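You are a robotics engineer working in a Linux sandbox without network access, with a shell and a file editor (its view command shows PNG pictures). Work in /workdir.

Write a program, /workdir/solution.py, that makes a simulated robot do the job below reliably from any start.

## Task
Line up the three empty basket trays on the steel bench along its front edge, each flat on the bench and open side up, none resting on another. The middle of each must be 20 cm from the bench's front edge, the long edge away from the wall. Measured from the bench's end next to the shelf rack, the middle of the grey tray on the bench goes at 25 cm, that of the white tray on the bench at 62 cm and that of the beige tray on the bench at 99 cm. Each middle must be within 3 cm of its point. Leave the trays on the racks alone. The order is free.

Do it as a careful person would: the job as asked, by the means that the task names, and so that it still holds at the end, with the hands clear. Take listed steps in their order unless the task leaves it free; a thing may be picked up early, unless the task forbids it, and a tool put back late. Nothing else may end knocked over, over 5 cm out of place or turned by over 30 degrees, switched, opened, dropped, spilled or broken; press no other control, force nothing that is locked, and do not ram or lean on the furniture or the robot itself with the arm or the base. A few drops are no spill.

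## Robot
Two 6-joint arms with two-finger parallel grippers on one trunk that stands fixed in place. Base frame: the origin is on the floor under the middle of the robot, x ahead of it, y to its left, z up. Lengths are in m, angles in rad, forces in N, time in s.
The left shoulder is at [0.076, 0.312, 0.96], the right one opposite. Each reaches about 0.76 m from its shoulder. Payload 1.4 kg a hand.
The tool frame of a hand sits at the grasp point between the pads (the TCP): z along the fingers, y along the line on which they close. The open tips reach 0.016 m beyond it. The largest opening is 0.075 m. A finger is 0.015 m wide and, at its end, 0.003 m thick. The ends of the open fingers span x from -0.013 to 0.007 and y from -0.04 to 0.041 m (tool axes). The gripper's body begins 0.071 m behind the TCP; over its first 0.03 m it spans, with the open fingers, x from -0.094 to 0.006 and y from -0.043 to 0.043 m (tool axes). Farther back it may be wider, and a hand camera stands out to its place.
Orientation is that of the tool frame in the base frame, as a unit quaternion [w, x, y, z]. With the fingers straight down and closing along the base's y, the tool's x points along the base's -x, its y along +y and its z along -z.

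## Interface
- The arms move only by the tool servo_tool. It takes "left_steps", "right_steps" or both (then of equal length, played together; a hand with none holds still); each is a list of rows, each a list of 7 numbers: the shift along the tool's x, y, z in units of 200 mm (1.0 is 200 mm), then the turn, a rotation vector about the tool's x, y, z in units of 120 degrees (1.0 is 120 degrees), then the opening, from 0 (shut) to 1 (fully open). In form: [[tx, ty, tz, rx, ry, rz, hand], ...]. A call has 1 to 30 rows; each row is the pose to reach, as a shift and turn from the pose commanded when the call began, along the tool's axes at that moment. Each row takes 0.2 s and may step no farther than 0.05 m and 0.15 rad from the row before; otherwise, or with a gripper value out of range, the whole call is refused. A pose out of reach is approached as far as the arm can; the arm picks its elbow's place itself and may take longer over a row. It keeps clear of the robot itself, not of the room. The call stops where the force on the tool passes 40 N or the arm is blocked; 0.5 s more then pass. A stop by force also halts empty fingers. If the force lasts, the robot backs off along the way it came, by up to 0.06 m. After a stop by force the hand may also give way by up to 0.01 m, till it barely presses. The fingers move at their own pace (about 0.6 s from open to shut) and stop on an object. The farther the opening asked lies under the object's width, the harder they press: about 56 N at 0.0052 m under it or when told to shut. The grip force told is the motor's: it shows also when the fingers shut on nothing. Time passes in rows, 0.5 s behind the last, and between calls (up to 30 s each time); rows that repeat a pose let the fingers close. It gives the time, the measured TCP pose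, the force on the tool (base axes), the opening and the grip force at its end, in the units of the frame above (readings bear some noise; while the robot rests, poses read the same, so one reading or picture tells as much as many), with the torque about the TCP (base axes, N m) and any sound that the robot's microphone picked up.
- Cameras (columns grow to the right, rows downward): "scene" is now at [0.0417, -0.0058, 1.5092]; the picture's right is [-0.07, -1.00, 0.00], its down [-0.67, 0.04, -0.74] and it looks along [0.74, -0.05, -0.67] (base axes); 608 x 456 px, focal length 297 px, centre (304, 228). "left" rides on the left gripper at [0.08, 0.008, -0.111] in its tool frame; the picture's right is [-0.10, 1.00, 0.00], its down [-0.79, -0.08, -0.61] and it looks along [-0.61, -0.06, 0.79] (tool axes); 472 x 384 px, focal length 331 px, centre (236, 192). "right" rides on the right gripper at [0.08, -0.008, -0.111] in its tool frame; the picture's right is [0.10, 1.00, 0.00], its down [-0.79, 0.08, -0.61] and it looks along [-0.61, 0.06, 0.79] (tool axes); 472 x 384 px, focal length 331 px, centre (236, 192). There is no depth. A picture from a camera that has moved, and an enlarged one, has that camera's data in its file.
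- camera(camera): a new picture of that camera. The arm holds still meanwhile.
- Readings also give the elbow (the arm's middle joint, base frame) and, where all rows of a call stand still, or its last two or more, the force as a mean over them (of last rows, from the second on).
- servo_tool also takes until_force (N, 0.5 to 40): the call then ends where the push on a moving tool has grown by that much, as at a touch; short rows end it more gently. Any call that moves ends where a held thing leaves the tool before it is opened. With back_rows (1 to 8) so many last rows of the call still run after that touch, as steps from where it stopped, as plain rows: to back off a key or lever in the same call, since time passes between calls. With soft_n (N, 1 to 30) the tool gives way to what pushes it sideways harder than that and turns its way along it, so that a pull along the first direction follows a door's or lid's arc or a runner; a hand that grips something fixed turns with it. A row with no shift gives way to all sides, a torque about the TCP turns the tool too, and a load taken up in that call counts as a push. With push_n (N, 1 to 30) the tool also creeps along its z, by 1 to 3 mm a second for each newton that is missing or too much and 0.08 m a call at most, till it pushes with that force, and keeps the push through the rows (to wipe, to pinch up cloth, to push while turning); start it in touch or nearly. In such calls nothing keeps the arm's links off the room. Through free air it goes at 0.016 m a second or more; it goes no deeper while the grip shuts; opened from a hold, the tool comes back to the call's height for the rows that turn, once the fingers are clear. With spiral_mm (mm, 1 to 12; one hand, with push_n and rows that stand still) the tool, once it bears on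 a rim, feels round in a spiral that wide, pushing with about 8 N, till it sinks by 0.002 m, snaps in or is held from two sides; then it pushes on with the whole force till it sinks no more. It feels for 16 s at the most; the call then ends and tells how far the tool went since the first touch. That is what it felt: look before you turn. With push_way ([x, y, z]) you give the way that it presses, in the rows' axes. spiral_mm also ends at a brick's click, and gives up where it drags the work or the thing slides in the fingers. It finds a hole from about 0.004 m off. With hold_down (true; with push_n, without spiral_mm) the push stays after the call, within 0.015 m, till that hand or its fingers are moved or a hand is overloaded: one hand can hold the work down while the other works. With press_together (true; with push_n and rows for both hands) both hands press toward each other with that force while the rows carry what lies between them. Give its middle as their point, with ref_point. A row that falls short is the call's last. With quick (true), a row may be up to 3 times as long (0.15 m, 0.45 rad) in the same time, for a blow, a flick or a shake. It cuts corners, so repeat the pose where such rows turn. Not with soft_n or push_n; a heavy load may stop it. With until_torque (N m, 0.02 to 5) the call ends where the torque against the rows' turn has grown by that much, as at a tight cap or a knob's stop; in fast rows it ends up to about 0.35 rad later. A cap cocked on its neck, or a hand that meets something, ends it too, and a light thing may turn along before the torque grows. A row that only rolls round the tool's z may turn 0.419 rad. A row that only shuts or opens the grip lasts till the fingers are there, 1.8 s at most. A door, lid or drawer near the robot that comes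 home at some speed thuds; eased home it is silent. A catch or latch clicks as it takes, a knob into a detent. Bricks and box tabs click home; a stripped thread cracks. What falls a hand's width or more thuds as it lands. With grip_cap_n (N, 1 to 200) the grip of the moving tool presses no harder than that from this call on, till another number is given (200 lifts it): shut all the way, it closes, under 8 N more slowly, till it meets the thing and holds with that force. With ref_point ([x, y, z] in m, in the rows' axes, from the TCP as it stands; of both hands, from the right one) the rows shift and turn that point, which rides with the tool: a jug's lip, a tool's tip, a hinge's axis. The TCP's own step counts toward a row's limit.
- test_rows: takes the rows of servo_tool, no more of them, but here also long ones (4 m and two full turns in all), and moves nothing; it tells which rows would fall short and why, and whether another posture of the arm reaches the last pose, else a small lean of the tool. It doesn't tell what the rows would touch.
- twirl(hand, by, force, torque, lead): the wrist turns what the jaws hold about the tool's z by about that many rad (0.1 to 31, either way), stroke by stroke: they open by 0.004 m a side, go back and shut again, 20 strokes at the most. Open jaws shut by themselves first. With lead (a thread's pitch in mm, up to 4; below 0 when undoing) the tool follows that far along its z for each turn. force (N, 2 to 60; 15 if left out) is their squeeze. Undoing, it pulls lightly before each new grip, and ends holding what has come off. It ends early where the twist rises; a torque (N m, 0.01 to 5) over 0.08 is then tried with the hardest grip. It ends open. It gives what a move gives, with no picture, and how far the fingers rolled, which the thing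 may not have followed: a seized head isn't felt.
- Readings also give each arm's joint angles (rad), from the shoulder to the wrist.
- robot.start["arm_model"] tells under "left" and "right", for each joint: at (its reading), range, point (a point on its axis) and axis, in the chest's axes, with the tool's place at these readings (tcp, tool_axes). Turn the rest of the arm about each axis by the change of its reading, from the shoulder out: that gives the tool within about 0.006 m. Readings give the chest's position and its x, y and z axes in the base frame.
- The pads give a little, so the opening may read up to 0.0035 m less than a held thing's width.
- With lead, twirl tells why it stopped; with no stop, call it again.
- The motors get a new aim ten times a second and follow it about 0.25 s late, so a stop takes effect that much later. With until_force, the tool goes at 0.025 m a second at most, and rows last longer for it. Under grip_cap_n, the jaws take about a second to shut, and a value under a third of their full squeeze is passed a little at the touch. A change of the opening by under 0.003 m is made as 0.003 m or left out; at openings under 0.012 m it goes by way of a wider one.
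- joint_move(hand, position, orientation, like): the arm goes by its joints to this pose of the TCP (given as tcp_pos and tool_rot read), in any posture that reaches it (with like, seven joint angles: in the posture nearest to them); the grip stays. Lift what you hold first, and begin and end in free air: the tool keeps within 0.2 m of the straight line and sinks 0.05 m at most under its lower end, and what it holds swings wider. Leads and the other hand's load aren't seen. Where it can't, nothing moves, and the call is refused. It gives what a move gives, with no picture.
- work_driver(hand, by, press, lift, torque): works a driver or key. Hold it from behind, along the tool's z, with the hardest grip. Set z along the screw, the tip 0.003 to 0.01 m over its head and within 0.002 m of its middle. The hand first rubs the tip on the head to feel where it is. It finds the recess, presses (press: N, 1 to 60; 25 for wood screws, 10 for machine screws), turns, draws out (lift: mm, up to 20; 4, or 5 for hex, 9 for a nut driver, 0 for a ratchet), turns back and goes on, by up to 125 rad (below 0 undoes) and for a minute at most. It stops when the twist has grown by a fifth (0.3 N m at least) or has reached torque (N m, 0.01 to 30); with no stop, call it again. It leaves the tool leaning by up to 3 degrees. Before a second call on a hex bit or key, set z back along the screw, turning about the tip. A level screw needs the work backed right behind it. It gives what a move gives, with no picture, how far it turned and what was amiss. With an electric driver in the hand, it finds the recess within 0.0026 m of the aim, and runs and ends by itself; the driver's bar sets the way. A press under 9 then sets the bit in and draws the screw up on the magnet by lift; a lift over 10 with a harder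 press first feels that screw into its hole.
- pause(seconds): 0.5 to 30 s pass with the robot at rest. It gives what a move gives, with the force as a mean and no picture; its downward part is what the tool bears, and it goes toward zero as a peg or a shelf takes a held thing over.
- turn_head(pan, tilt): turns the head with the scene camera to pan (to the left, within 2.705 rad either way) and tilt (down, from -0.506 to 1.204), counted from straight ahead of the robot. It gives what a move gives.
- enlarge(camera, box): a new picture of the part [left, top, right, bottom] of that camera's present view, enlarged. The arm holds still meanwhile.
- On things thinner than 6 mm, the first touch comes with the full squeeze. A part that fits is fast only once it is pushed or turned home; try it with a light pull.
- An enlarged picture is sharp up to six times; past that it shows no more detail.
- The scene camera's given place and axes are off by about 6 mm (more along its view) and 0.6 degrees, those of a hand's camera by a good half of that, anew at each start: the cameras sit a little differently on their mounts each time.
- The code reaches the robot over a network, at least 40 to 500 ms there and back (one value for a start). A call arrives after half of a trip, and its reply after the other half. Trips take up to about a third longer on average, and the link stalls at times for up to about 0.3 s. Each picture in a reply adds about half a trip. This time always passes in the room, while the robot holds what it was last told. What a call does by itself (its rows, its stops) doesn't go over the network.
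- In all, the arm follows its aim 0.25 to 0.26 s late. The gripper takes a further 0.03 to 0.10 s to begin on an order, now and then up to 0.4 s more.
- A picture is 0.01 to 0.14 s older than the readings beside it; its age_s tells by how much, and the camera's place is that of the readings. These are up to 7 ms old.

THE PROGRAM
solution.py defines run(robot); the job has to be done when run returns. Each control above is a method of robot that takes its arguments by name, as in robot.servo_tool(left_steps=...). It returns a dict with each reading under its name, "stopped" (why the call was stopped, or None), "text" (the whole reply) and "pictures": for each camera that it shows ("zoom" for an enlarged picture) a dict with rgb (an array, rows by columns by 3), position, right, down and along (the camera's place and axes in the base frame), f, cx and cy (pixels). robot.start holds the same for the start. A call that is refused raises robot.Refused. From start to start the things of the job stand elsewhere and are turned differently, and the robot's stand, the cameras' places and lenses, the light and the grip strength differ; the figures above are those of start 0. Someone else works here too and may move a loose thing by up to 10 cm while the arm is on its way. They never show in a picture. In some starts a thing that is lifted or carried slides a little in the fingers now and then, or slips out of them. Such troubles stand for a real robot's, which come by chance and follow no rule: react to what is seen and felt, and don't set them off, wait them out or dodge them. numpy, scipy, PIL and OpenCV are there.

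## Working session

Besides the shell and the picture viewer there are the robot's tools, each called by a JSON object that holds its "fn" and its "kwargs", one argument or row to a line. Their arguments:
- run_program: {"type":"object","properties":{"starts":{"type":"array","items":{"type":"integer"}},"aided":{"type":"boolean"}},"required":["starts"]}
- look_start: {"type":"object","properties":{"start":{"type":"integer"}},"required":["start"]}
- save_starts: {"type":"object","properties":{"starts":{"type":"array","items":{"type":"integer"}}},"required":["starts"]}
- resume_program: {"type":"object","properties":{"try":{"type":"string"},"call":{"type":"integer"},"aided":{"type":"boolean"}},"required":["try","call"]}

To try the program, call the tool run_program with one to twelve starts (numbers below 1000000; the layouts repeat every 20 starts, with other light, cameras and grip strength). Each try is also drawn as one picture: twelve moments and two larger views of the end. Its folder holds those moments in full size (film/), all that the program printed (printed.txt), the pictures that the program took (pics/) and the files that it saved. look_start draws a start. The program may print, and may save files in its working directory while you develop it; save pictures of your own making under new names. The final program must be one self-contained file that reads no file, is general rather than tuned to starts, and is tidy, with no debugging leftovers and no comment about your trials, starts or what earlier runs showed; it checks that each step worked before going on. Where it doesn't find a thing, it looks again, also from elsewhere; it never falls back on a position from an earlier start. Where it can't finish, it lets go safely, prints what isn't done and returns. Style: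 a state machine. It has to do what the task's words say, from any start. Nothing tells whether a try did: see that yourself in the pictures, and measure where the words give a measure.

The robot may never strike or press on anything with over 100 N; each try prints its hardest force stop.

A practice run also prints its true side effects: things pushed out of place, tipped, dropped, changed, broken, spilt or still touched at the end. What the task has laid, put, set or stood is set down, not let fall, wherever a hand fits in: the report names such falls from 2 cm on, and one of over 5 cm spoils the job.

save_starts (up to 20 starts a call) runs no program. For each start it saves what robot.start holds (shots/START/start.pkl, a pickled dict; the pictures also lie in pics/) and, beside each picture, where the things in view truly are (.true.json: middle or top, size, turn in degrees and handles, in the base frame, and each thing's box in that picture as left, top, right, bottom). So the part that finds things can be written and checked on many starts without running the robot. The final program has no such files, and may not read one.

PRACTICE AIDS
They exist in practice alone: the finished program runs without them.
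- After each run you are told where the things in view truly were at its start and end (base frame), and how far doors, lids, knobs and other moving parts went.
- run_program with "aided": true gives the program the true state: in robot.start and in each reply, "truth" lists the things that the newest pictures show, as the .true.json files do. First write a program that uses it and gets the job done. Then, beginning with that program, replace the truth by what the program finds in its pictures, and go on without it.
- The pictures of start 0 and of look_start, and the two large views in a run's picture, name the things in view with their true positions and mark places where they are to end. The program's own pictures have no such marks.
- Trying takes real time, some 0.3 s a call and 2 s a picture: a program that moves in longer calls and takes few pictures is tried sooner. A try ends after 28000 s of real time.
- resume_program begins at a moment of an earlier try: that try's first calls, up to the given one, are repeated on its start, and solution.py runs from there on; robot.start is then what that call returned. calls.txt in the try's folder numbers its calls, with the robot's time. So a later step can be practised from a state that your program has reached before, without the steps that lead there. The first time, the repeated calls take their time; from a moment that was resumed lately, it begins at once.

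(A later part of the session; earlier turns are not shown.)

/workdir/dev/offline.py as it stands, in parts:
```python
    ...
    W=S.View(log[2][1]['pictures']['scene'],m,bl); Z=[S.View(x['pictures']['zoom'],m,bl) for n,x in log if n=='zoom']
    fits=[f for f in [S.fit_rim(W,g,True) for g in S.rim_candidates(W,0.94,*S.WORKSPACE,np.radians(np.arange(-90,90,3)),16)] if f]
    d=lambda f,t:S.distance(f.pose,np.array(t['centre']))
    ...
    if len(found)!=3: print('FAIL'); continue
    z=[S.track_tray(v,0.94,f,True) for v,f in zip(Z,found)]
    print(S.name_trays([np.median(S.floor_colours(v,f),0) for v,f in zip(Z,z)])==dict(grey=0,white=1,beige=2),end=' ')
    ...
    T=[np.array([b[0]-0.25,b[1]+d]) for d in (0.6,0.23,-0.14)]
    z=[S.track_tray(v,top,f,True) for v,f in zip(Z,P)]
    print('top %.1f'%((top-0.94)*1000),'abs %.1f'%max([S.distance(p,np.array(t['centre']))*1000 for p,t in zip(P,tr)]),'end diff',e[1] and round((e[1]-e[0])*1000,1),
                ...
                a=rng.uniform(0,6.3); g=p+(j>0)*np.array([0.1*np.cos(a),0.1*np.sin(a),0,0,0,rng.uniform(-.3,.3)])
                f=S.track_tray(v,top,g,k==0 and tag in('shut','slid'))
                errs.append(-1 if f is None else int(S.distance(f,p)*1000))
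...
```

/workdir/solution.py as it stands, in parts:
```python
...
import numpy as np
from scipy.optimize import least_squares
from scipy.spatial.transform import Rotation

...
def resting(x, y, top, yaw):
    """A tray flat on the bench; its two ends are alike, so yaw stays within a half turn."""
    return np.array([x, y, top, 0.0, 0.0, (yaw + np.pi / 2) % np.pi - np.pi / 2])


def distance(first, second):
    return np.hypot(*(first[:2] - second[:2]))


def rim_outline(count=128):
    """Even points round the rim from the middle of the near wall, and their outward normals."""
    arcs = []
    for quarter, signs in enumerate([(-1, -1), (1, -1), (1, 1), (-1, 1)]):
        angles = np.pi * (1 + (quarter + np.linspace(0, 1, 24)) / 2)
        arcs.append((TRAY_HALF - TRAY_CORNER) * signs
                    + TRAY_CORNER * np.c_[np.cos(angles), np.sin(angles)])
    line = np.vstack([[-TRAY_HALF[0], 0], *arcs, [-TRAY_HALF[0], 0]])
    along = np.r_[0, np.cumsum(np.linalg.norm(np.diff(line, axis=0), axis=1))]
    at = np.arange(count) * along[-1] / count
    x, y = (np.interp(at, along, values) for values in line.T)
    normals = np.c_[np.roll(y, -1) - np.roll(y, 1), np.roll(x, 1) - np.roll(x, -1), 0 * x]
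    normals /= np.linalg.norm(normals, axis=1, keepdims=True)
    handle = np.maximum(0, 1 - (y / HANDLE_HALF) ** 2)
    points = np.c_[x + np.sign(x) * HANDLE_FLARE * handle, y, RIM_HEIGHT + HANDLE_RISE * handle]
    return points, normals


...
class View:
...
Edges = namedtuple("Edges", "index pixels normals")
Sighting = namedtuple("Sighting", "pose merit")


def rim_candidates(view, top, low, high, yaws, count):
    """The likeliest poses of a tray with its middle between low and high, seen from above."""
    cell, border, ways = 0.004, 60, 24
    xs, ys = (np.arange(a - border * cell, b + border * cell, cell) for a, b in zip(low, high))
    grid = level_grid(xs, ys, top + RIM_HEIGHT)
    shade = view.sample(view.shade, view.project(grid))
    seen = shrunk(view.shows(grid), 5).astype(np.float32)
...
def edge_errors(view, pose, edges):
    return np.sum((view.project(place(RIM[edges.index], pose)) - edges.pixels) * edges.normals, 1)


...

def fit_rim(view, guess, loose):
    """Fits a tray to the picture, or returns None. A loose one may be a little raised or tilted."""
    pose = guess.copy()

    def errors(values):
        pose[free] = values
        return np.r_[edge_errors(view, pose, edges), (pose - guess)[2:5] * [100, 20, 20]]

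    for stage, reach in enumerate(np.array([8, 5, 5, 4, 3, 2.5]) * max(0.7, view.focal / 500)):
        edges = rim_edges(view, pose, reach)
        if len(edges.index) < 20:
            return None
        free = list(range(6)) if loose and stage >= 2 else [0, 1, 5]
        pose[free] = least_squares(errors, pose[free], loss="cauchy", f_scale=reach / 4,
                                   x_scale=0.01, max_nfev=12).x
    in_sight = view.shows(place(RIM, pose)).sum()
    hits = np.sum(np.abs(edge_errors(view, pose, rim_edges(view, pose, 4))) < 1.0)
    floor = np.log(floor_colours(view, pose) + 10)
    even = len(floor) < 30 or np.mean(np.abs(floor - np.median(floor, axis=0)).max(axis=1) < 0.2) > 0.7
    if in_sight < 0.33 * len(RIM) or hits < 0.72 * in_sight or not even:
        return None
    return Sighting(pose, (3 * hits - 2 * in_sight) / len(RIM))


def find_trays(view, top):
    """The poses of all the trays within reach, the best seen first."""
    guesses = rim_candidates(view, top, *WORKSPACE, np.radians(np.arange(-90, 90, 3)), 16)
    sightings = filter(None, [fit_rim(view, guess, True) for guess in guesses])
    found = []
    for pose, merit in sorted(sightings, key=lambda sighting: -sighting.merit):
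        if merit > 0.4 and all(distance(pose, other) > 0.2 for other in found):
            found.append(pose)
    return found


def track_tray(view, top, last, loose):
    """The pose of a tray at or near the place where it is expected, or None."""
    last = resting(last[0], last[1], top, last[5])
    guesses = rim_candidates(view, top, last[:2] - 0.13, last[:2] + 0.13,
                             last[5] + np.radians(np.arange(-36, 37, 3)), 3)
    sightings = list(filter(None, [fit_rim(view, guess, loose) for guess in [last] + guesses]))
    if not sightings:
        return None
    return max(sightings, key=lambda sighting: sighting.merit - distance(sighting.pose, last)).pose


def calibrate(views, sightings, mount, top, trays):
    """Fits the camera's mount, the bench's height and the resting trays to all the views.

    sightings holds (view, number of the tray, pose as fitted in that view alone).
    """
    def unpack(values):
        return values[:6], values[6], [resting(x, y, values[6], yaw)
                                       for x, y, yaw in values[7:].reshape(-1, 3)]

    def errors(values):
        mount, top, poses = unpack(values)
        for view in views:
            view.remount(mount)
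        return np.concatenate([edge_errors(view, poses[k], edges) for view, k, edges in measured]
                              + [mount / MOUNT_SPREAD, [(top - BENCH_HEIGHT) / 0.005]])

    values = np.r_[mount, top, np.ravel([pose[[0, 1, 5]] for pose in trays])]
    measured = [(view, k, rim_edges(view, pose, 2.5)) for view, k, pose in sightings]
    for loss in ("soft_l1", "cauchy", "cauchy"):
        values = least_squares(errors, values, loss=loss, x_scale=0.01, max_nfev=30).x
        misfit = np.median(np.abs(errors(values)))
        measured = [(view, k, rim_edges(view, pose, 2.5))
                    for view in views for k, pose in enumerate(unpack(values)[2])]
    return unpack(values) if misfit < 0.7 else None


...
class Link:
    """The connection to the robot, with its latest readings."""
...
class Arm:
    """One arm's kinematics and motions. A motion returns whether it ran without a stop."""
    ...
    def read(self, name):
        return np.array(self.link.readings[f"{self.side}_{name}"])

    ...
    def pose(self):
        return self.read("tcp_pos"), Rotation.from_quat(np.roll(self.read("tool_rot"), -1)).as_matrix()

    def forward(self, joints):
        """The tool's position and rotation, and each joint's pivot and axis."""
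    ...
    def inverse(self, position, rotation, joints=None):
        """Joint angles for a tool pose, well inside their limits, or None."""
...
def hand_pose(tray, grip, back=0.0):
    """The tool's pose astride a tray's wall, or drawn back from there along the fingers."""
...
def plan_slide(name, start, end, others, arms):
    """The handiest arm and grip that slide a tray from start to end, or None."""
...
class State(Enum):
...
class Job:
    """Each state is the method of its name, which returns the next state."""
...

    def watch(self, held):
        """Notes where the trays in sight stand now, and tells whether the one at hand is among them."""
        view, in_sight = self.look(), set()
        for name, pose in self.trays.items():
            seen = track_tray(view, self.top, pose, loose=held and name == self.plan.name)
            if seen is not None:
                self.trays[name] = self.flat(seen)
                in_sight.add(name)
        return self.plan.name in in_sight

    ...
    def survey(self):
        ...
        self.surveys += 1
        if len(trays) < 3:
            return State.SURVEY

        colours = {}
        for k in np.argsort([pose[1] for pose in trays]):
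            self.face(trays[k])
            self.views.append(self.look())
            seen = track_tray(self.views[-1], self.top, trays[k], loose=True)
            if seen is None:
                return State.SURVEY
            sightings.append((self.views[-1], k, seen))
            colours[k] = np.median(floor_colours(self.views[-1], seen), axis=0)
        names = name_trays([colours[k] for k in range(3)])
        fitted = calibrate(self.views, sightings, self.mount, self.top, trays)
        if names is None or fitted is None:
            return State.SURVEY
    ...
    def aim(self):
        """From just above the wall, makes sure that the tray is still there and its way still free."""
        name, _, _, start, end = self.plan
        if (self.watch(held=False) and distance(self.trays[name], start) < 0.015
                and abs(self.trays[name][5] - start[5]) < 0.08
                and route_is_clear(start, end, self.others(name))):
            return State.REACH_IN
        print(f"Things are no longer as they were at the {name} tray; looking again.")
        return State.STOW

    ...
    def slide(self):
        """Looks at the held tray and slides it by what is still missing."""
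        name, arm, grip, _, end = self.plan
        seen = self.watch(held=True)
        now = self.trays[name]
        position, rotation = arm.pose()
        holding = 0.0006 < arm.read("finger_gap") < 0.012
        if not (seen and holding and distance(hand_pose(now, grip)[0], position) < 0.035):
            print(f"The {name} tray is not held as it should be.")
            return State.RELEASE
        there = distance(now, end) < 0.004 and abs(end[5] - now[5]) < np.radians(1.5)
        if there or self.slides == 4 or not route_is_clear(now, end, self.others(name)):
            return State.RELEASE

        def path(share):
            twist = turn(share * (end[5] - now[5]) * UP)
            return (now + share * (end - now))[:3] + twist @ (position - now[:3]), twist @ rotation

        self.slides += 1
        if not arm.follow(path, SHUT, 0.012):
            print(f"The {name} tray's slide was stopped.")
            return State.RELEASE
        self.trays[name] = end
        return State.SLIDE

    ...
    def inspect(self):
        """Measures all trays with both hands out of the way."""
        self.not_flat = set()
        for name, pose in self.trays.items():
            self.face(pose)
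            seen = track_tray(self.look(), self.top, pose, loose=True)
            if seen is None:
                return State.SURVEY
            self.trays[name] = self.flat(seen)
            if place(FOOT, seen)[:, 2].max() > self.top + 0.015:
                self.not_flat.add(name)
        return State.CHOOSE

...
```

View /workdir/pics/a.png

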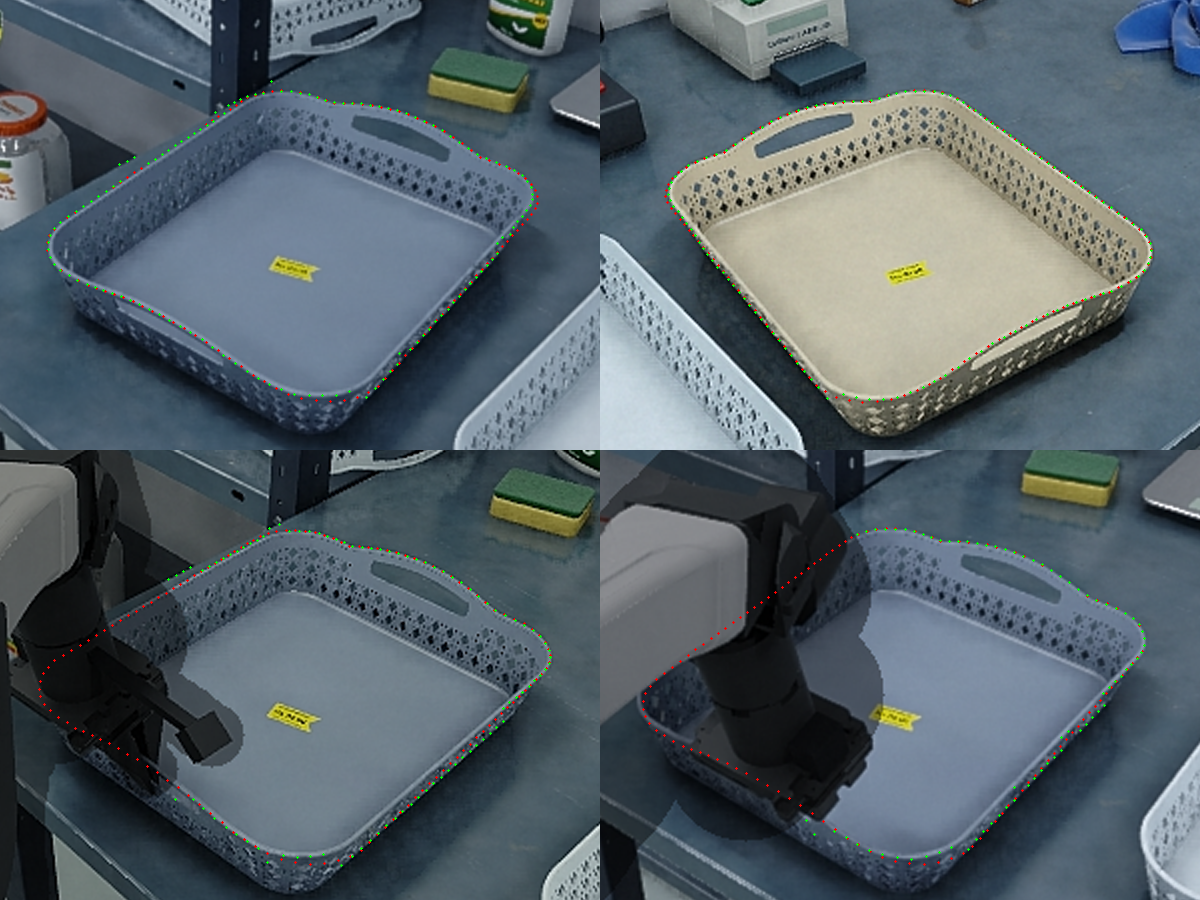

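```bash
cd /workdir; python3 - <<'EOF'
s=open('solution.py').read()
s=s.replace("from scipy.optimize import least_squares\n","")
s=s.replace('''def rim_outline(''','''def robust_fit(errors, values, scale, rounds):
    """Gauss-Newton steps on errors(values), in which errors well above scale count little."""
    for _ in range(rounds):
        now = errors(values)
        slopes = np.column_stack([(errors(values + nudge) - now) / 1e-4
                                  for nudge in 1e-4 * np.eye(len(values))])
        weighted = slopes.T / (1 + (now / scale) ** 2)
        values = values - np.linalg.solve(weighted @ slopes + np.eye(len(values)), weighted @ now)
    return values


def rim_outline(''')
s=s.replace('''        pose[free] = least_squares(errors, pose[free], loss="cauchy", f_scale=reach / 4,
                                   x_scale=0.01, max_nfev=12).x
''','''        pose[free] = robust_fit(errors, pose[free], reach / 4, 3)
''')
s=s.replace('''    for loss in ("soft_l1", "cauchy", "cauchy"):
        values = least_squares(errors, values, loss=loss, x_scale=0.01, max_nfev=30).x
''','''    for scale in (4, 1, 1):
        values = robust_fit(errors, values, scale, 4)
''')
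open('solution.py','w').write(s)
EOF
python3 dev/offline.py
```

```text
0 wide [0.88, 0.98, 0.53] bad 0 True top -2.8 abs 4.4 end diff None rel [-2.8 -6.9 -3.8 -3.9 -3.2 -1.2] foot [-0.2 -0.6 -0.2]
1 wide [0.86, 0.72, 0.88] bad 0 True top -0.7 abs 1.8 end diff 0.1 rel [-2.8 -4.9 -3.6 -2.6 -3.4 -0.6] foot [-0.4 -0.5 -0.4]
2 wide [0.84, 0.93, 0.98] bad 0 True top 0.1 abs 3.7 end diff -1.3 rel [-2.5 -6.7 -3.4 -4.7 -2.8 -2.8] foot [ 0.5 -0.2 -0.3]
3 wide [1.0, 0.98, 0.79] bad 0 True top -2.8 abs 5.2 end diff -0.5 rel [-3.5 -4.9 -3.3 -2.  -2.3 -0.6] foot [-0.3 -0.3  0.3]
6 wide [0.6, 0.91, 0.95] bad 0 True top -1.2 abs 4.9 end diff -0.4 rel [-3.1 -5.6 -3.8 -3.1 -3.5 -1.4] foot [-0.  -0.4  0. ]
9 wide [1.0, 0.95, 0.98] bad 0 True top -0.3 abs 4.0 end diff -0.6 rel [-3.  -6.2 -3.6 -4.8 -2.6 -3.8] foot [-0.4 -0.2 -0.1]
10 wide [0.88, 0.88, 0.88] bad 0 True top -1.5 abs 3.7 end diff 0.3 rel [-3.  -4.1 -3.4 -1.8 -3.3  0.6] foot [-0.4 -0.3  0.1]
15 wide [0.88, 0.98, 0.95] bad 0 True top -1.7 abs 6.0 end diff -1.1 rel [-1.1 -3.5 -3.5 -2.7 -2.8 -1. ] foot [ 2.7 -0.6 -0.2]
18 wide [0.98, 0.98, 0.93] bad 0 True top -1.4 abs 5.0 end diff -0.0 rel [-2.8 -4.6 -3.3 -2.1  0.7 -4.6] foot [-0.5 -0.3  5.3]
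19 wide [0.88, 0.98, 0.93] bad 0 True top 0.3 abs 2.9 end diff 0.1 rel [-2.9 -5.7 -3.9 -3.8 -3.2 -2.4] foot [-0.4 -0.7  0.2]
0 [[3, 3, -1, 3], 3, 2, [3, 3, 2, 3], [3, 3, 2, 2], 3, 3, 6, 5, 2, 4, 4, 4, [3, 3, 4, 3], 3] 
  nb [3, -1, [3, 10, 3, 3], -1, 3, -1, 3, -1, [3, 3, 3, 10], -1, -1, 4, -1, 4, -1, 4, 2, 4, 2, 4, 2, -1, [2, -1, 2, 2], -1, 2, -1, 2, -1, 2, -1]
9 [3, 3, [3, 4, 4, 4], [11, 11, 10, 12], 4, 3, 3, [0, 0, 2, 2], [6, 6, 7, 6], 3, 2, 2, [6, 5, 2, 5], [2, 2, 3, 2], 2] 
  nb [3, -1, 3, -1, 3, -1, 3, -1, 3, -1, -1, 2, -1, 2, -1, 2, -1, 2, -1, 2, [3, 3, 3, -1], -1, 3, -1, 3, -1, [3, -1, 3, 3], -1, 3, -1]
```

```bash
cd /workdir; python3 - <<'EOF'
s=open('solution.py').read()
s=s.replace('''Sighting = namedtuple("Sighting", "pose merit")
''','''Sighting = namedtuple("Sighting", "pose merit")


class Lie(Enum):
    """How a fitted tray may lie: the free parts of its pose, and how firmly it keeps to the bench."""
    FLAT = ([0, 1, 5], 0)
    TILTED = ([0, 1, 2, 3, 4, 5], 2000)
    UNCALIBRATED = ([0, 1, 2, 3, 4, 5], 100)
''')
s=s.replace('''def fit_rim(view, guess, loose):
    """Fits a tray to the picture, or returns None. A loose one may be a little raised or tilted."""
    pose = guess.copy()

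    def errors(values):
        pose[free] = values
        return np.r_[edge_errors(view, pose, edges), (pose - guess)[2:5] * [100, 20, 20]]
''','''def fit_rim(view, guess, lie):
    """Fits a tray to the picture from a flat guess, or returns None where there is no tray."""
    pose = guess.copy()

    def errors(values):
        pose[free] = values
        dip = np.linalg.norm([0.13 * pose[3], 0.16 * pose[4], 0.002]) - 0.002
        return np.r_[edge_errors(view, pose, edges), 20 * pose[3:5], firmness * (pose[2] - dip - guess[2])]
''').replace('''        free = list(range(6)) if loose and stage >= 2 else [0, 1, 5]
''','''        free, firmness = (lie if stage >= 2 else Lie.FLAT).value
''').replace("fit_rim(view, guess, True)","fit_rim(view, guess, Lie.UNCALIBRATED)").replace("def track_tray(view, top, last, loose)","def track_tray(view, top, last, lie)").replace("fit_rim(view, guess, loose) for","fit_rim(view, guess, lie) for")
s=s.replace("loose=held and name == self.plan.name)","lie if name == self.plan.name else Lie.FLAT)").replace("def watch(self, held)","def watch(self, lie)").replace("watch(held=False)","watch(Lie.FLAT)").replace("watch(held=True)","watch(Lie.TILTED)")
s=s.replace("trays[k], loose=True)","trays[k], Lie.UNCALIBRATED)").replace("pose, loose=True)","pose, Lie.TILTED)")
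open('solution.py','w').write(s)
s=open('dev/offline.py').read()
s=s.replace("S.fit_rim(W,g,True)","S.fit_rim(W,g,S.Lie.UNCALIBRATED)").replace("0.94,f,True)","0.94,f,S.Lie.UNCALIBRATED)").replace("top,f,True)","top,f,S.Lie.TILTED)").replace("k==0 and tag in('shut','slid'))","S.Lie.TILTED if k==0 and tag in('shut','slid') else S.Lie.FLAT)")
open('dev/offline.py','w').write(s)
EOF
python3 dev/offline.py; grep -n loose solution.py
cat > dev/reach.py <<'EOF'
import sys,time,pickle; sys.path.insert(0,'.')
import numpy as np, solution as S
class R: pass
r=R(); r.start=pickle.load(open('shots/0/start.pkl','rb')); link=S.Link(r); arms=[S.Arm(link,h) for h in ('left','right')]
print(arms[0].forward(S.PARK)[0])
t0=time.time(); low=9
for x in (0.42,0.48,0.55,0.62,0.68,0.73,0.78):
    row=[]
    for y in np.arange(0.0,0.72,0.1):
        st=S.resting(x,y,0.94,0); en=S.resting(0.573 if x>0.65 else 0.523,y,0.94,0)
        p=S.plan_slide('a',st,en,[],arms)
        row.append('       ----      ' if p is None else '%s %3d %2d %2.0f %3.0f |'%(p.arm.side[0],p.grip.site,p.grip.flip,np.degrees(p.grip.lean),np.degrees(p.grip.cant)))
        if p:
            q=p.arm.inverse(*S.hand_pose(st,p.grip,S.HOVER),p.arm.inverse(*S.hand_pose(st,p.grip)))
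            for k in np.linspace(0,1,20):
                P,Rr=p.arm.forward(S.PARK+k*(q-S.PARK))[:2]
                for o in ((0,.04,.016),(0,-.04,.016),(0.1,0,-0.09),(-0.094,0.043,-0.071),(-0.094,-0.043,-0.071)):
                    w=P+Rr@o
                    if w[0]>0.2: low=min(low,w[2])
    print(x,' '.join(row))
print('lowest',low,time.time()-t0)
EOF
python3 dev/reach.py
```

```text
0 wide [0.88, 0.98, 0.53] bad 0 True top -2.5 abs 4.4 end diff None rel [-2.4 -6.6 -3.3 -3.8 -2.8 -1.2] foot [ 0.1 -0.3 -0. ]
1 wide [0.86, 0.72, 0.88] bad 0 True top -0.9 abs 1.8 end diff 0.1 rel [-2.2 -4.7 -3.1 -2.7 -2.9 -1.1] foot [ 0.  -0.2 -0.1]
2 wide [0.81, 0.95, 0.98] bad 0 True top 0.3 abs 3.6 end diff -1.3 rel [-2.5 -6.9 -3.1 -4.7 -2.4 -3.1] foot [ 0.1  0.1 -0. ]
3 wide [1.0, 0.98, 0.79] bad 0 True top -2.8 abs 5.2 end diff -0.4 rel [-3.  -4.7 -3.  -2.1 -2.5 -0.6] foot [-0.1 -0.   0.2]
6 wide [0.62, 0.91, 0.98] bad 0 True top -1.2 abs 4.9 end diff -0.4 rel [-3.  -5.6 -3.4 -3.2 -3.2 -1.7] foot [ 0.1 -0.3  0.1]
9 wide [1.0, 0.95, 0.98] bad 0 True top -0.2 abs 3.9 end diff -0.5 rel [-2.5 -5.9 -3.3 -4.9 -2.5 -3.9] foot [ 0.1 -0.2  0. ]
10 wide [0.88, 0.88, 0.88] bad 0 True top -1.6 abs 3.7 end diff 0.4 rel [-2.7 -3.9 -3.1 -1.8 -3.3  0.7] foot [-0.2  0.1  0.1]
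15 wide [0.88, 0.98, 0.93] bad 0 True top -1.7 abs 6.1 end diff -1.2 rel [-2.  -4.2 -3.4 -2.6 -2.4 -1.1] foot [ 2.  -0.5 -0. ]
18 wide [0.98, 0.98, 0.91] bad 0 True top -1.3 abs 5.0 end diff -0.0 rel [-2.6 -4.5 -3.1 -2.1  0.6 -4.6] foot [-0.2 -0.1  5.4]
19 wide [0.88, 0.95, 0.93] bad 0 True top 0.2 abs 2.9 end diff 0.1 rel [-2.3 -5.4 -3.6 -3.8 -3.3 -2.4] foot [ 0.  -0.5  0.2]
0 [[3, 3, -1, 3], 3, 5, [3, 4, 4, 3], [3, 3, 2, 2], 3, 3, [4, 4, 4, 3], 4, 2, 4, 4, 5, [3, 3, 5, 3], 3] 
  nb [3, -1, [3, 10, 3, 3], -1, 3, -1, 3, -1, 3, -1, -1, 4, -1, 4, -1, 4, 2, 4, 2, 4, 2, -1, [2, -1, 2, 2], -1, 2, -1, 2, -1, 2, -1]
9 [3, 3, 3, [2, 2, 2, 3], 3, 3, 3, 5, 3, 3, 2, 2, 4, [2, 3, 3, 2], 2] 
  nb [3, -1, 3, -1, 3, -1, 3, -1, 3, -1, -1, 2, -1, 2, -1, 2, -1, 2, -1, 2, [3, 3, 3, -1], -1, 3, -1, 3, -1, [3, -1, 3, 3], -1, 3, -1]
[0.09077511 0.55221359 1.03117235]
0.42 l   0  1 16  12 | l   0  1 16  12 | l   0 -1 16 -10 | l   0  1 16   0 | l   0  1 16 -10 | l   0 -1 16  12 | l   0 -1 16  12 | l   0 -1 16  24 |
0.48 l   0  1 16  12 | l   0  1 16   0 | l   0  1 16   0 | l   0  1 16   0 | l   0  1 16   0 | l   0 -1 16   0 | l   0 -1 16  12 | l   0 -1 16  24 |
0.55 l   0  1 16  12 | l   0  1 16   0 | l   0  1 16   0 | l   0  1 16   0 | l   0  1 16   0 | l   0 -1 16   0 | l   0 -1 16  12 | l   0 -1 16  24 |
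0.62 l   0  1 16  12 | l   0  1 16   0 | l   0  1 16   0 | l   0  1 16   0 | l   0  1 16   0 | l   0 -1 16   0 | l   0 -1 16  12 | l   4 -1 16  24 |
0.68 l   0  1 16  24 | l   0 -1 16 -10 | l   0  1 16   0 | l   0  1 16   0 | l   0  1 16   0 | l   0  1 16 -10 | l   0 -1 16  24 | l  14 -1 16   0 |
0.73 l  -9 -1 16 -10 | l   0 -1 16 -10 | l   0  1 16   0 | l   0  1 16   0 | l   0  1 16   0 | l   0  1 16 -10 | l   9  1 16 -10 |        ----      
0.78        ----       l  -9 -1 20 -10 | l   0 -1 20 -10 | l   4 -1 20   0 | l   0  1 20 -10 | l   9  1 20 -10 |        ----              ----      
lowest 1.018001664796338 3.60430645942688
```

```bash
cd /workdir; sed -i 's/^PARK = .*/PARK = np.array([-1.45, -0.15, 1.95, 1.3, 1.57, 0.0])/' solution.py; python3 dev/reach.py | sed -n '1p;$p'; cp solution.py dev/main.py
cat > dev/trace.py <<'EOF'


# ---- development trace
import time as _time
_plain_run = run
def run(robot):
    out = open("trace.txt", "w")
    def wrap(name):
        fn = getattr(Job, "_o_" + name, None) or getattr(Job, name)
        setattr(Job, "_o_" + name, fn)
        def inner(self):
            t0 = _time.process_time()
            nxt = fn(self)
            r = self.link.readings
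            line = f"{r['time_s']:6.1f} cpu{_time.process_time()-t0:4.1f} {name}->{nxt.name}"
            if name == "choose" and self.plan and nxt is State.APPROACH:
                p = self.plan
                line += f" {p.name} {p.arm.side} site {p.grip.site} flip {p.grip.flip} lean {np.degrees(p.grip.lean):.0f} cant {np.degrees(p.grip.cant):.0f} {p.start[[0,1,5]].round(3)} -> {p.end[[0,1,5]].round(3)}"
            if name in ("aim", "reach_in", "pinch", "slide", "release", "withdraw", "approach"):
                a = self.plan.arm
                z = a.pose()[1][:, 2]
                line += f" tcp {a.pose()[0].round(3)} lean {np.degrees(np.arctan2(z[0], -z[2])):.1f} F {a.read('wrist_force')} gap {a.read('finger_gap')}"
                if name in ("aim", "slide"): line += f" seen {SEEN.get(self.plan.name)}"
                if r.get("truth"):
                    ts = [t for t in r["truth"] if t["name"] == "basket tray"]
                    if ts:
                        t = min(ts, key=lambda t: distance(np.array(t["centre"]), self.trays[self.plan.name]))
                        line += f" TRUE {t['centre']} yaw {t['yaw']} tilt {t['tilt']} {t['foot_top_z']}"
            if name in ("survey", "inspect"):
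                line += f" top {self.top:.4f} " + str({k: v[[0,1,5]].round(3).tolist() for k, v in self.trays.items()})
            if name == "measure_bench": line += " " + str({k: v[[0,1,5]].round(3).tolist() for k, v in self.goals.items()})
            print(line, file=out, flush=True)
            return nxt
        setattr(Job, name, inner)
    for s in State:
        if s is not State.END: wrap(s.name.lower())
    if not hasattr(Job, "_o_watch"):
        Job._o_watch = Job.watch
        Link._o_call = Link.call
    def watch(self, lie):
        ok = Job._o_watch(self, lie)
        SEEN[self.plan.name] = self.trays[self.plan.name][[0,1,5]].round(3) if ok else None
        return ok
    Job.watch = watch
    def call(self, control, **kw):
        r = Link._o_call(self, control, **kw)
        odd = [l[:200] for l in r["text"].split("\n") if any(w in l for w in ("reach", "sound", "stop", "short", "thud"))]
        if r["stopped"] or odd: print("      !!", control, r["stopped"], odd, file=out, flush=True)
        return r
    Link.call = call
    _plain_run(robot)
SEEN = {}
EOF
cat dev/main.py dev/trace.py > solution.py
```

```text
[0.08410989 0.49728728 0.98201883]
lowest 0.9791439799281729 3.5816333293914795
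```

{"fn": "run_program", "kwargs": {
  "starts": [3,9,10],
  "aided": true
}}

```text
start 3: the program ran to its end; ended at 463 s after 211 calls; force stops 0; side effects: none; picture: runs/005_start3/film.png
truly, at the start (base frame, m): basket tray middle [0.595, 0.328, 0.978], turned 5.0 degrees; stocking bench top top [0.773, -0.327, 0.94], turned -90.0 degrees; basket tray middle [0.58, -0.42, 0.978], turned -5.0 degrees; basket tray middle [0.614, -0.096, 0.978], turned 0.0 degrees
truly, at the end (base frame, m): basket tray middle [0.595, 0.328, 0.978], turned 5.0 degrees; stocking bench top top [0.773, -0.327, 0.94], turned -90.0 degrees; basket tray middle [0.519, -0.468, 0.978], turned 1.0 degrees; basket tray middle [0.614, -0.096, 0.978], turned 0.0 degrees
truly, parts that move: top drawer unit drawer slides from 0 (shut) to 465 (open) mm: 0 at the start, 0 to 0 on the way, 0 at the end
Things are no longer as they were at the white tray; looking again.
Things are no longer as they were at the white tray; looking again.
Things are no longer as they were at the white tray; looking again.
Things are no longer as they were at the white tray; looking again.
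Things are no longer as they were at the white tray; looking again.
Things are no longer as they were at the white tray; looking again.
Things are no longer as they were at the white tray; looking again.
Things are no longer as they were at the white tray; looking again.
Things are no longer as they were at the white tray; looking again.
Things are no longer as they were at the white tray; looking again.
Things are no longer as they were at the white tray; looking again.
Things are no longer as they were at the white tray; looking again.
Things are no longer as they were at the white tray; looking again.
Things are no longer as they were at the white tray; looking again.
Things are no longer as they were at the white tray; looking again.
Stopped early: too many attempts.
Not done: the grey tray is 9.6 cm from its place.
Not done: the white tray is 9.4 cm from its place.
Done: the beige tray is 0.2 cm from its place.

start 9: the program ran to its end; ended at 133 s after 73 calls; force stops 0; side effects: none; picture: runs/005_start9/film.png
truly, at the start (base frame, m): basket tray middle [0.629, 0.372, 0.978], turned 5.0 degrees; stocking bench top top [0.823, -0.177, 0.94], turned -90.0 degrees; basket tray middle [0.662, -0.367, 0.978], turned -5.0 degrees; basket tray middle [0.674, 0.037, 0.978], turned 0.0 degrees; top drawer unit drawer middle [0.625, 0.22, 0.753], slid to 0.0 (shut 0.0, open 0.465)
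truly, at the end (base frame, m): basket tray middle [0.569, 0.417, 0.978], turned 0.0 degrees; stocking bench top top [0.823, -0.177, 0.94], turned -90.0 degrees; basket tray middle [0.568, -0.321, 0.978], turned 0.0 degrees; basket tray middle [0.571, 0.048, 0.978], turned 1.0 degrees
truly, parts that move: top drawer unit drawer slides from 0 (shut) to 465 (open) mm: 0 at the start, 0 to 0 on the way, 0 at the end
Done: the grey tray is 0.2 cm from its place.
Done: the white tray is 0.2 cm from its place.
Done: the beige tray is 0.2 cm from its place.

start 10: the program ran to its end; ended at 169 s after 83 calls; force stops 0; side effects: none; picture: runs/005_start10/film.png
truly, at the start (base frame, m): basket tray middle [0.582, 0.175, 0.978], turned 5.0 degrees; stocking bench top top [0.773, -0.377, 0.94], turned -90.0 degrees; basket tray middle [0.548, -0.604, 0.978], turned -5.0 degrees; basket tray middle [0.592, -0.162, 0.978], turned 0.0 degrees
truly, at the end (base frame, m): basket tray middle [0.522, 0.216, 0.978], turned -1.0 degrees; stocking bench top top [0.773, -0.377, 0.94], turned -90.0 degrees; basket tray middle [0.518, -0.519, 0.978], turned -1.0 degrees; basket tray middle [0.522, -0.148, 0.978], turned 0.0 degrees
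truly, parts that move: top drawer unit drawer slides from 0 (shut) to 465 (open) mm: 0 at the start, 0 to 0 on the way, 0 at the end
Things are no longer as they were at the grey tray; looking again.
Done: the grey tray is 0.3 cm from its place.
Done: the white tray is 0.2 cm from its place.
Done: the beige tray is 0.3 cm from its place.
```

```bash
cd /workdir; head -24 runs/005_start3/trace.txt | cut -c1-260; echo; grep -A2 -B1 "aim->STOW" runs/005_start10/trace.txt | cut -c1-260; ls runs/005_start3/pics/*.png | head -20 | xargs -n1 basename | tr '\n' ' '; ls runs/005_start10/pics/*.png | xargs -n1 basename | tr '\n' ' '; grep -h "slide->\|pinch" runs/005_start9/trace.txt runs/005_start10/trace.txt | sed 's/cpu....//; s/F \[[^]]*\]//' | cut -c1-220
```

```text
   8.7 cpu 0.0 stow->SURVEY
  17.1 cpu 0.7 survey->MEASURE_BENCH top 0.9384 {'grey': [0.599, 0.327, 0.087], 'white': [0.617, -0.099, -0.001], 'beige': [0.583, -0.424, -0.089]}
  19.3 cpu 0.0 measure_bench->CHOOSE {'grey': [0.524, 0.268, -0.001], 'white': [0.524, -0.102, -0.001], 'beige': [0.523, -0.472, -0.001]}
  19.3 cpu 0.0 choose->APPROACH beige right site 0 flip 1 lean 16 cant 0 [ 0.583 -0.424 -0.089] -> [ 0.523 -0.472 -0.001]
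  25.8 cpu 0.0 approach->AIM tcp [ 0.385 -0.408  1.076] lean 24.3 F [-2.6  0.8 -2.4] gap 0.075 TRUE [0.58, -0.42, 0.978] yaw -5.0 tilt 0 [0.94, 1.016]
  25.8 cpu 0.2 aim->REACH_IN tcp [ 0.385 -0.408  1.076] lean 24.3 F [-2.6  0.8 -2.4] gap 0.075 seen [ 0.583 -0.424 -0.091] TRUE [0.58, -0.42, 0.978] yaw -5.0 tilt 0 [0.94, 1.016]
  30.6 cpu 0.0 reach_in->PINCH tcp [ 0.412 -0.408  1.001] lean 16.8 F [-1.6  0.4  2.7] gap 0.075 TRUE [0.58, -0.42, 0.978] yaw -5.0 tilt 0 [0.94, 1.016]
  32.3 cpu 0.0 pinch->SLIDE tcp [ 0.413 -0.409  0.999] lean 16.7 F [ 0.9 -1.   1.6] gap 0.0019 TRUE [0.587, -0.424, 0.978] yaw -6.0 tilt 0 [0.94, 1.016]
  36.4 cpu 0.2 slide->SLIDE tcp [ 0.35 -0.47  1.  ] lean 17.0 F [0.7 1.6 0.1] gap 0.0019 seen [ 0.589 -0.429 -0.111] TRUE [0.526, -0.463, 0.978] yaw 0.0 tilt 0 [0.94, 1.016]
  38.4 cpu 0.2 slide->SLIDE tcp [ 0.346 -0.474  1.   ] lean 17.0 F [1.9 1.3 1.6] gap 0.0019 seen [ 0.528 -0.468  0.004] TRUE [0.521, -0.467, 0.978] yaw 0.0 tilt 0 [0.94, 1.016]
  38.4 cpu 0.2 slide->RELEASE tcp [ 0.346 -0.474  1.   ] lean 17.0 F [1.9 1.3 1.6] gap 0.0019 seen [ 0.524 -0.472  0.004] TRUE [0.521, -0.467, 0.978] yaw 0.0 tilt 0 [0.94, 1.016]
  42.0 cpu 0.0 release->WITHDRAW tcp [ 0.343 -0.474  0.998] lean 16.6 F [ 2.3 -0.9  1.4] gap 0.0747 TRUE [0.521, -0.467, 0.978] yaw 0.0 tilt 0 [0.94, 1.016]
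  44.2 cpu 0.0 withdraw->STOW tcp [ 0.319 -0.474  1.071] lean 23.1 F [ 3.7 -2.4  1.3] gap 0.0747 TRUE [0.521, -0.467, 0.978] yaw 0.0 tilt 0 [0.94, 1.016]
  47.0 cpu 0.0 stow->INSPECT
  53.7 cpu 0.3 inspect->CHOOSE top 0.9384 {'grey': [0.599, 0.327, 0.087], 'white': [0.618, -0.099, -0.001], 'beige': [0.524, -0.472, 0.003]}
  53.7 cpu 0.0 choose->APPROACH white right site 0 flip -1 lean 16 cant 0 [ 0.618 -0.099 -0.001] -> [ 0.524 -0.102 -0.001]
  64.9 cpu 0.0 approach->AIM tcp [ 0.42  -0.102  1.076] lean 24.2 F [-2.5 -2.2 -3.4] gap 0.0747 TRUE [0.614, -0.096, 0.978] yaw 0.0 tilt 0 [0.94, 1.016]
  64.9 cpu 0.2 aim->STOW tcp [ 0.42  -0.102  1.076] lean 24.2 F [-2.5 -2.2 -3.4] gap 0.0747 seen None TRUE [0.614, -0.096, 0.978] yaw 0.0 tilt 0 [0.94, 1.016]
  74.5 cpu 0.0 stow->INSPECT
  80.7 cpu 0.2 inspect->CHOOSE top 0.9384 {'grey': [0.599, 0.327, 0.088], 'white': [0.618, -0.099, -0.0], 'beige': [0.524, -0.472, 0.002]}
  80.7 cpu 0.0 choose->APPROACH white right site 0 flip -1 lean 16 cant 0 [ 0.618 -0.099 -0.   ] -> [ 0.524 -0.102 -0.001]
  92.0 cpu 0.0 approach->AIM tcp [ 0.422 -0.102  1.08 ] lean 24.8 F [-3.2 -3.9 -3.4] gap 0.0747 TRUE [0.614, -0.096, 0.978] yaw 0.0 tilt 0 [0.94, 1.016]
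  92.0 cpu 0.2 aim->STOW tcp [ 0.422 -0.102  1.08 ] lean 24.8 F [-3.2 -3.9 -3.4] gap 0.0747 seen None TRUE [0.614, -0.096, 0.978] yaw 0.0 tilt 0 [0.94, 1.016]
 101.8 cpu 0.0 stow->INSPECT

  31.1 cpu 0.0 approach->AIM tcp [0.386 0.16  1.076] lean 24.2 F [-3.4  3.5 -2.9] gap 0.0749 TRUE [0.582, 0.175, 0.978] yaw 5.0 tilt 0 [0.94, 1.016]
  31.1 cpu 0.2 aim->STOW tcp [0.386 0.16  1.076] lean 24.2 F [-3.4  3.5 -2.9] gap 0.0749 seen None TRUE [0.582, 0.175, 0.978] yaw 5.0 tilt 0 [0.94, 1.016]
  40.7 cpu 0.0 stow->INSPECT
  46.7 cpu 0.2 inspect->CHOOSE top 0.9389 {'grey': [0.584, 0.176, 0.088], 'white': [0.594, -0.163, 0.001], 'beige': [0.55, -0.607, -0.087]}
000_left.png 000_right.png 000_scene.png 005_scene.png 007_zoom.png 009_zoom.png 012_zoom.png 014_zoom.png 018_zoom.png 022_zoom.png 025_zoom.png 027_zoom.png 034_zoom.png 036_zoom.png 038_zoom.png 044_zoom.png 049_zoom.png 052_zoom.png 054_zoom.png 059_zoom.png 000_left.png 000_right.png 000_scene.png 005_scene.png 007_zoom.png 009_zoom.png 012_zoom.png 014_zoom.png 020_zoom.png 025_zoom.png 028_zoom.png 030_zoom.png 035_zoom.png 039_zoom.png 042_zoom.png 044_zoom.png 052_zoom.png 055_zoom.png 057_zoom.png 062_zoom.png 066_zoom.png 068_zoom.png 071_zoom.png 079_zoom.png 081_zoom.png 084_zoom.png 088_zoom.png 091_zoom.png 094_zoom.png 100_zoom.png 102_zoom.png 104_zoom.png   33.9  pinch->SLIDE tcp [0.46  0.357 1.002] lean 16.5  gap 0.0017 TRUE [0.635, 0.372, 0.978] yaw 5.0 tilt 0 [0.94, 1.016]
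  37.4  slide->SLIDE tcp [0.406 0.414 1.002] lean 17.3  gap 0.0017 seen [0.637 0.373 0.085] TRUE [0.582, 0.411, 0.978] yaw -1.0 tilt 0 [0.94, 1.016]
  39.1  slide->SLIDE tcp [0.393 0.418 1.002] lean 17.6  gap 0.0017 seen [ 0.585  0.412 -0.019] TRUE [0.569, 0.417, 0.978] yaw 0.0 tilt 0 [0.94, 1.016]
  39.1  slide->RELEASE tcp [0.393 0.418 1.002] lean 17.6  gap 0.0017 seen [ 0.572  0.418 -0.009] TRUE [0.569, 0.417, 0.978] yaw 0.0 tilt 0 [0.94, 1.016]
  74.8  pinch->SLIDE tcp [0.502 0.035 0.997] lean 16.2  gap 0.0017 TRUE [0.674, 0.036, 0.978] yaw 0.0 tilt 0 [0.94, 1.016]
  78.7  slide->SLIDE tcp [0.405 0.046 0.997] lean 16.6  gap 0.0017 seen [ 0.676  0.036 -0.006] TRUE [0.577, 0.046, 0.978] yaw -1.0 tilt 0 [0.94, 1.016]
  80.4  slide->SLIDE tcp [0.399 0.044 0.997] lean 16.9  gap 0.0017 seen [ 0.58   0.046 -0.021] TRUE [0.571, 0.048, 0.978] yaw 1.0 tilt 0 [0.94, 1.016]
  80.4  slide->RELEASE tcp [0.399 0.044 0.997] lean 16.9  gap 0.0017 seen [0.573 0.049 0.007] TRUE [0.571, 0.048, 0.978] yaw 1.0 tilt 0 [0.94, 1.016]
 112.5  pinch->SLIDE tcp [ 0.497 -0.352  1.   ] lean 17.6  gap 0.0022 TRUE [0.671, -0.373, 0.979] yaw -6.0 tilt 0 [0.94, 1.018]
 116.7  slide->SLIDE tcp [ 0.4   -0.323  1.   ] lean 17.4  gap 0.002 seen [ 0.673 -0.373 -0.115] TRUE [0.575, -0.331, 0.979] yaw -2.0 tilt 0 [0.94, 1.017]
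 118.4  slide->SLIDE tcp [ 0.394 -0.322  0.999] lean 17.3  gap 0.002 seen [ 0.577 -0.331 -0.043] TRUE [0.57, -0.322, 0.978] yaw 0.0 tilt 0 [0.94, 1.017]
 118.4  slide->RELEASE tcp [ 0.394 -0.322  0.999] lean 17.3  gap 0.002 seen [ 0.571 -0.322 -0.005] TRUE [0.57, -0.322, 0.978] yaw 0.0 tilt 0 [0.94, 1.017]
  64.8  pinch->SLIDE tcp [0.412 0.158 1.   ] lean 16.9  gap 0.0019 TRUE [0.583, 0.174, 0.978] yaw 5.0 tilt 0 [0.94, 1.016]
  68.8  slide->SLIDE tcp [0.356 0.215 1.   ] lean 17.4  gap 0.0019 seen [0.584 0.176 0.085] TRUE [0.528, 0.213, 0.978] yaw -1.0 tilt 0 [0.94, 1.016]
  70.9  slide->SLIDE tcp [0.35  0.218 1.   ] lean 17.4  gap 0.0019 seen [ 0.529  0.215 -0.015] TRUE [0.522, 0.216, 0.978] yaw -1.0 tilt 0 [0.94, 1.016]
  70.9  slide->RELEASE tcp [0.35  0.218 1.   ] lean 17.4  gap 0.0019 seen [ 0.523  0.218 -0.016] TRUE [0.522, 0.216, 0.978] yaw -1.0 tilt 0 [0.94, 1.016]
 109.4  pinch->SLIDE tcp [ 0.421 -0.162  0.998] lean 16.3  gap 0.0014 TRUE [0.596, -0.156, 0.978] yaw 2.0 tilt 0 [0.94, 1.016]
 113.1  slide->SLIDE tcp [ 0.352 -0.149  0.999] lean 16.7  gap 0.0017 seen [ 0.597 -0.157  0.032] TRUE [0.527, -0.147, 0.979] yaw 1.0 tilt 0 [0.94, 1.018]
 115.3  slide->SLIDE tcp [ 0.346 -0.149  0.999] lean 16.8  gap 0.0017 seen [ 0.529 -0.148  0.01 ] TRUE [0.522, -0.148, 0.979] yaw 0.0 tilt 0 [0.94, 1.019]
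 115.3  slide->RELEASE tcp [ 0.346 -0.149  0.999] lean 16.8  gap 0.0017 seen [ 0.524 -0.148  0.009] TRUE [0.522, -0.148, 0.979] yaw 0.0 tilt 0 [0.94, 1.019]
 148.5  pinch->SLIDE tcp [ 0.379 -0.592  0.997] lean 15.8  gap 0.0019 TRUE [0.548, -0.599, 0.981] yaw -3.0 tilt 1 [0.939, 1.023]
 152.3  slide->SLIDE tcp [ 0.349 -0.521  0.996] lean 15.5  gap 0.0019 seen [ 0.552 -0.603 -0.058] TRUE [0.518, -0.519, 0.979] yaw -1.0 tilt 0 [0.94, 1.019]
 152.3  slide->RELEASE tcp [ 0.349 -0.521  0.996] lean 15.5  gap 0.0019 seen [ 0.521 -0.523 -0.011] TRUE [0.518, -0.519, 0.979] yaw -1.0 tilt 0 [0.94, 1.019]
```

```bash
cd /workdir; python3 - <<'EOF'
from PIL import Image
im=Image.new('RGB',(1216,456))
im.paste(Image.open('runs/005_start3/pics/044_zoom.png'),(0,0)); im.paste(Image.open('runs/005_start10/pics/020_zoom.png'),(608,0)); im.save('pics/a.png')
EOF
```

```text
(no output)
```

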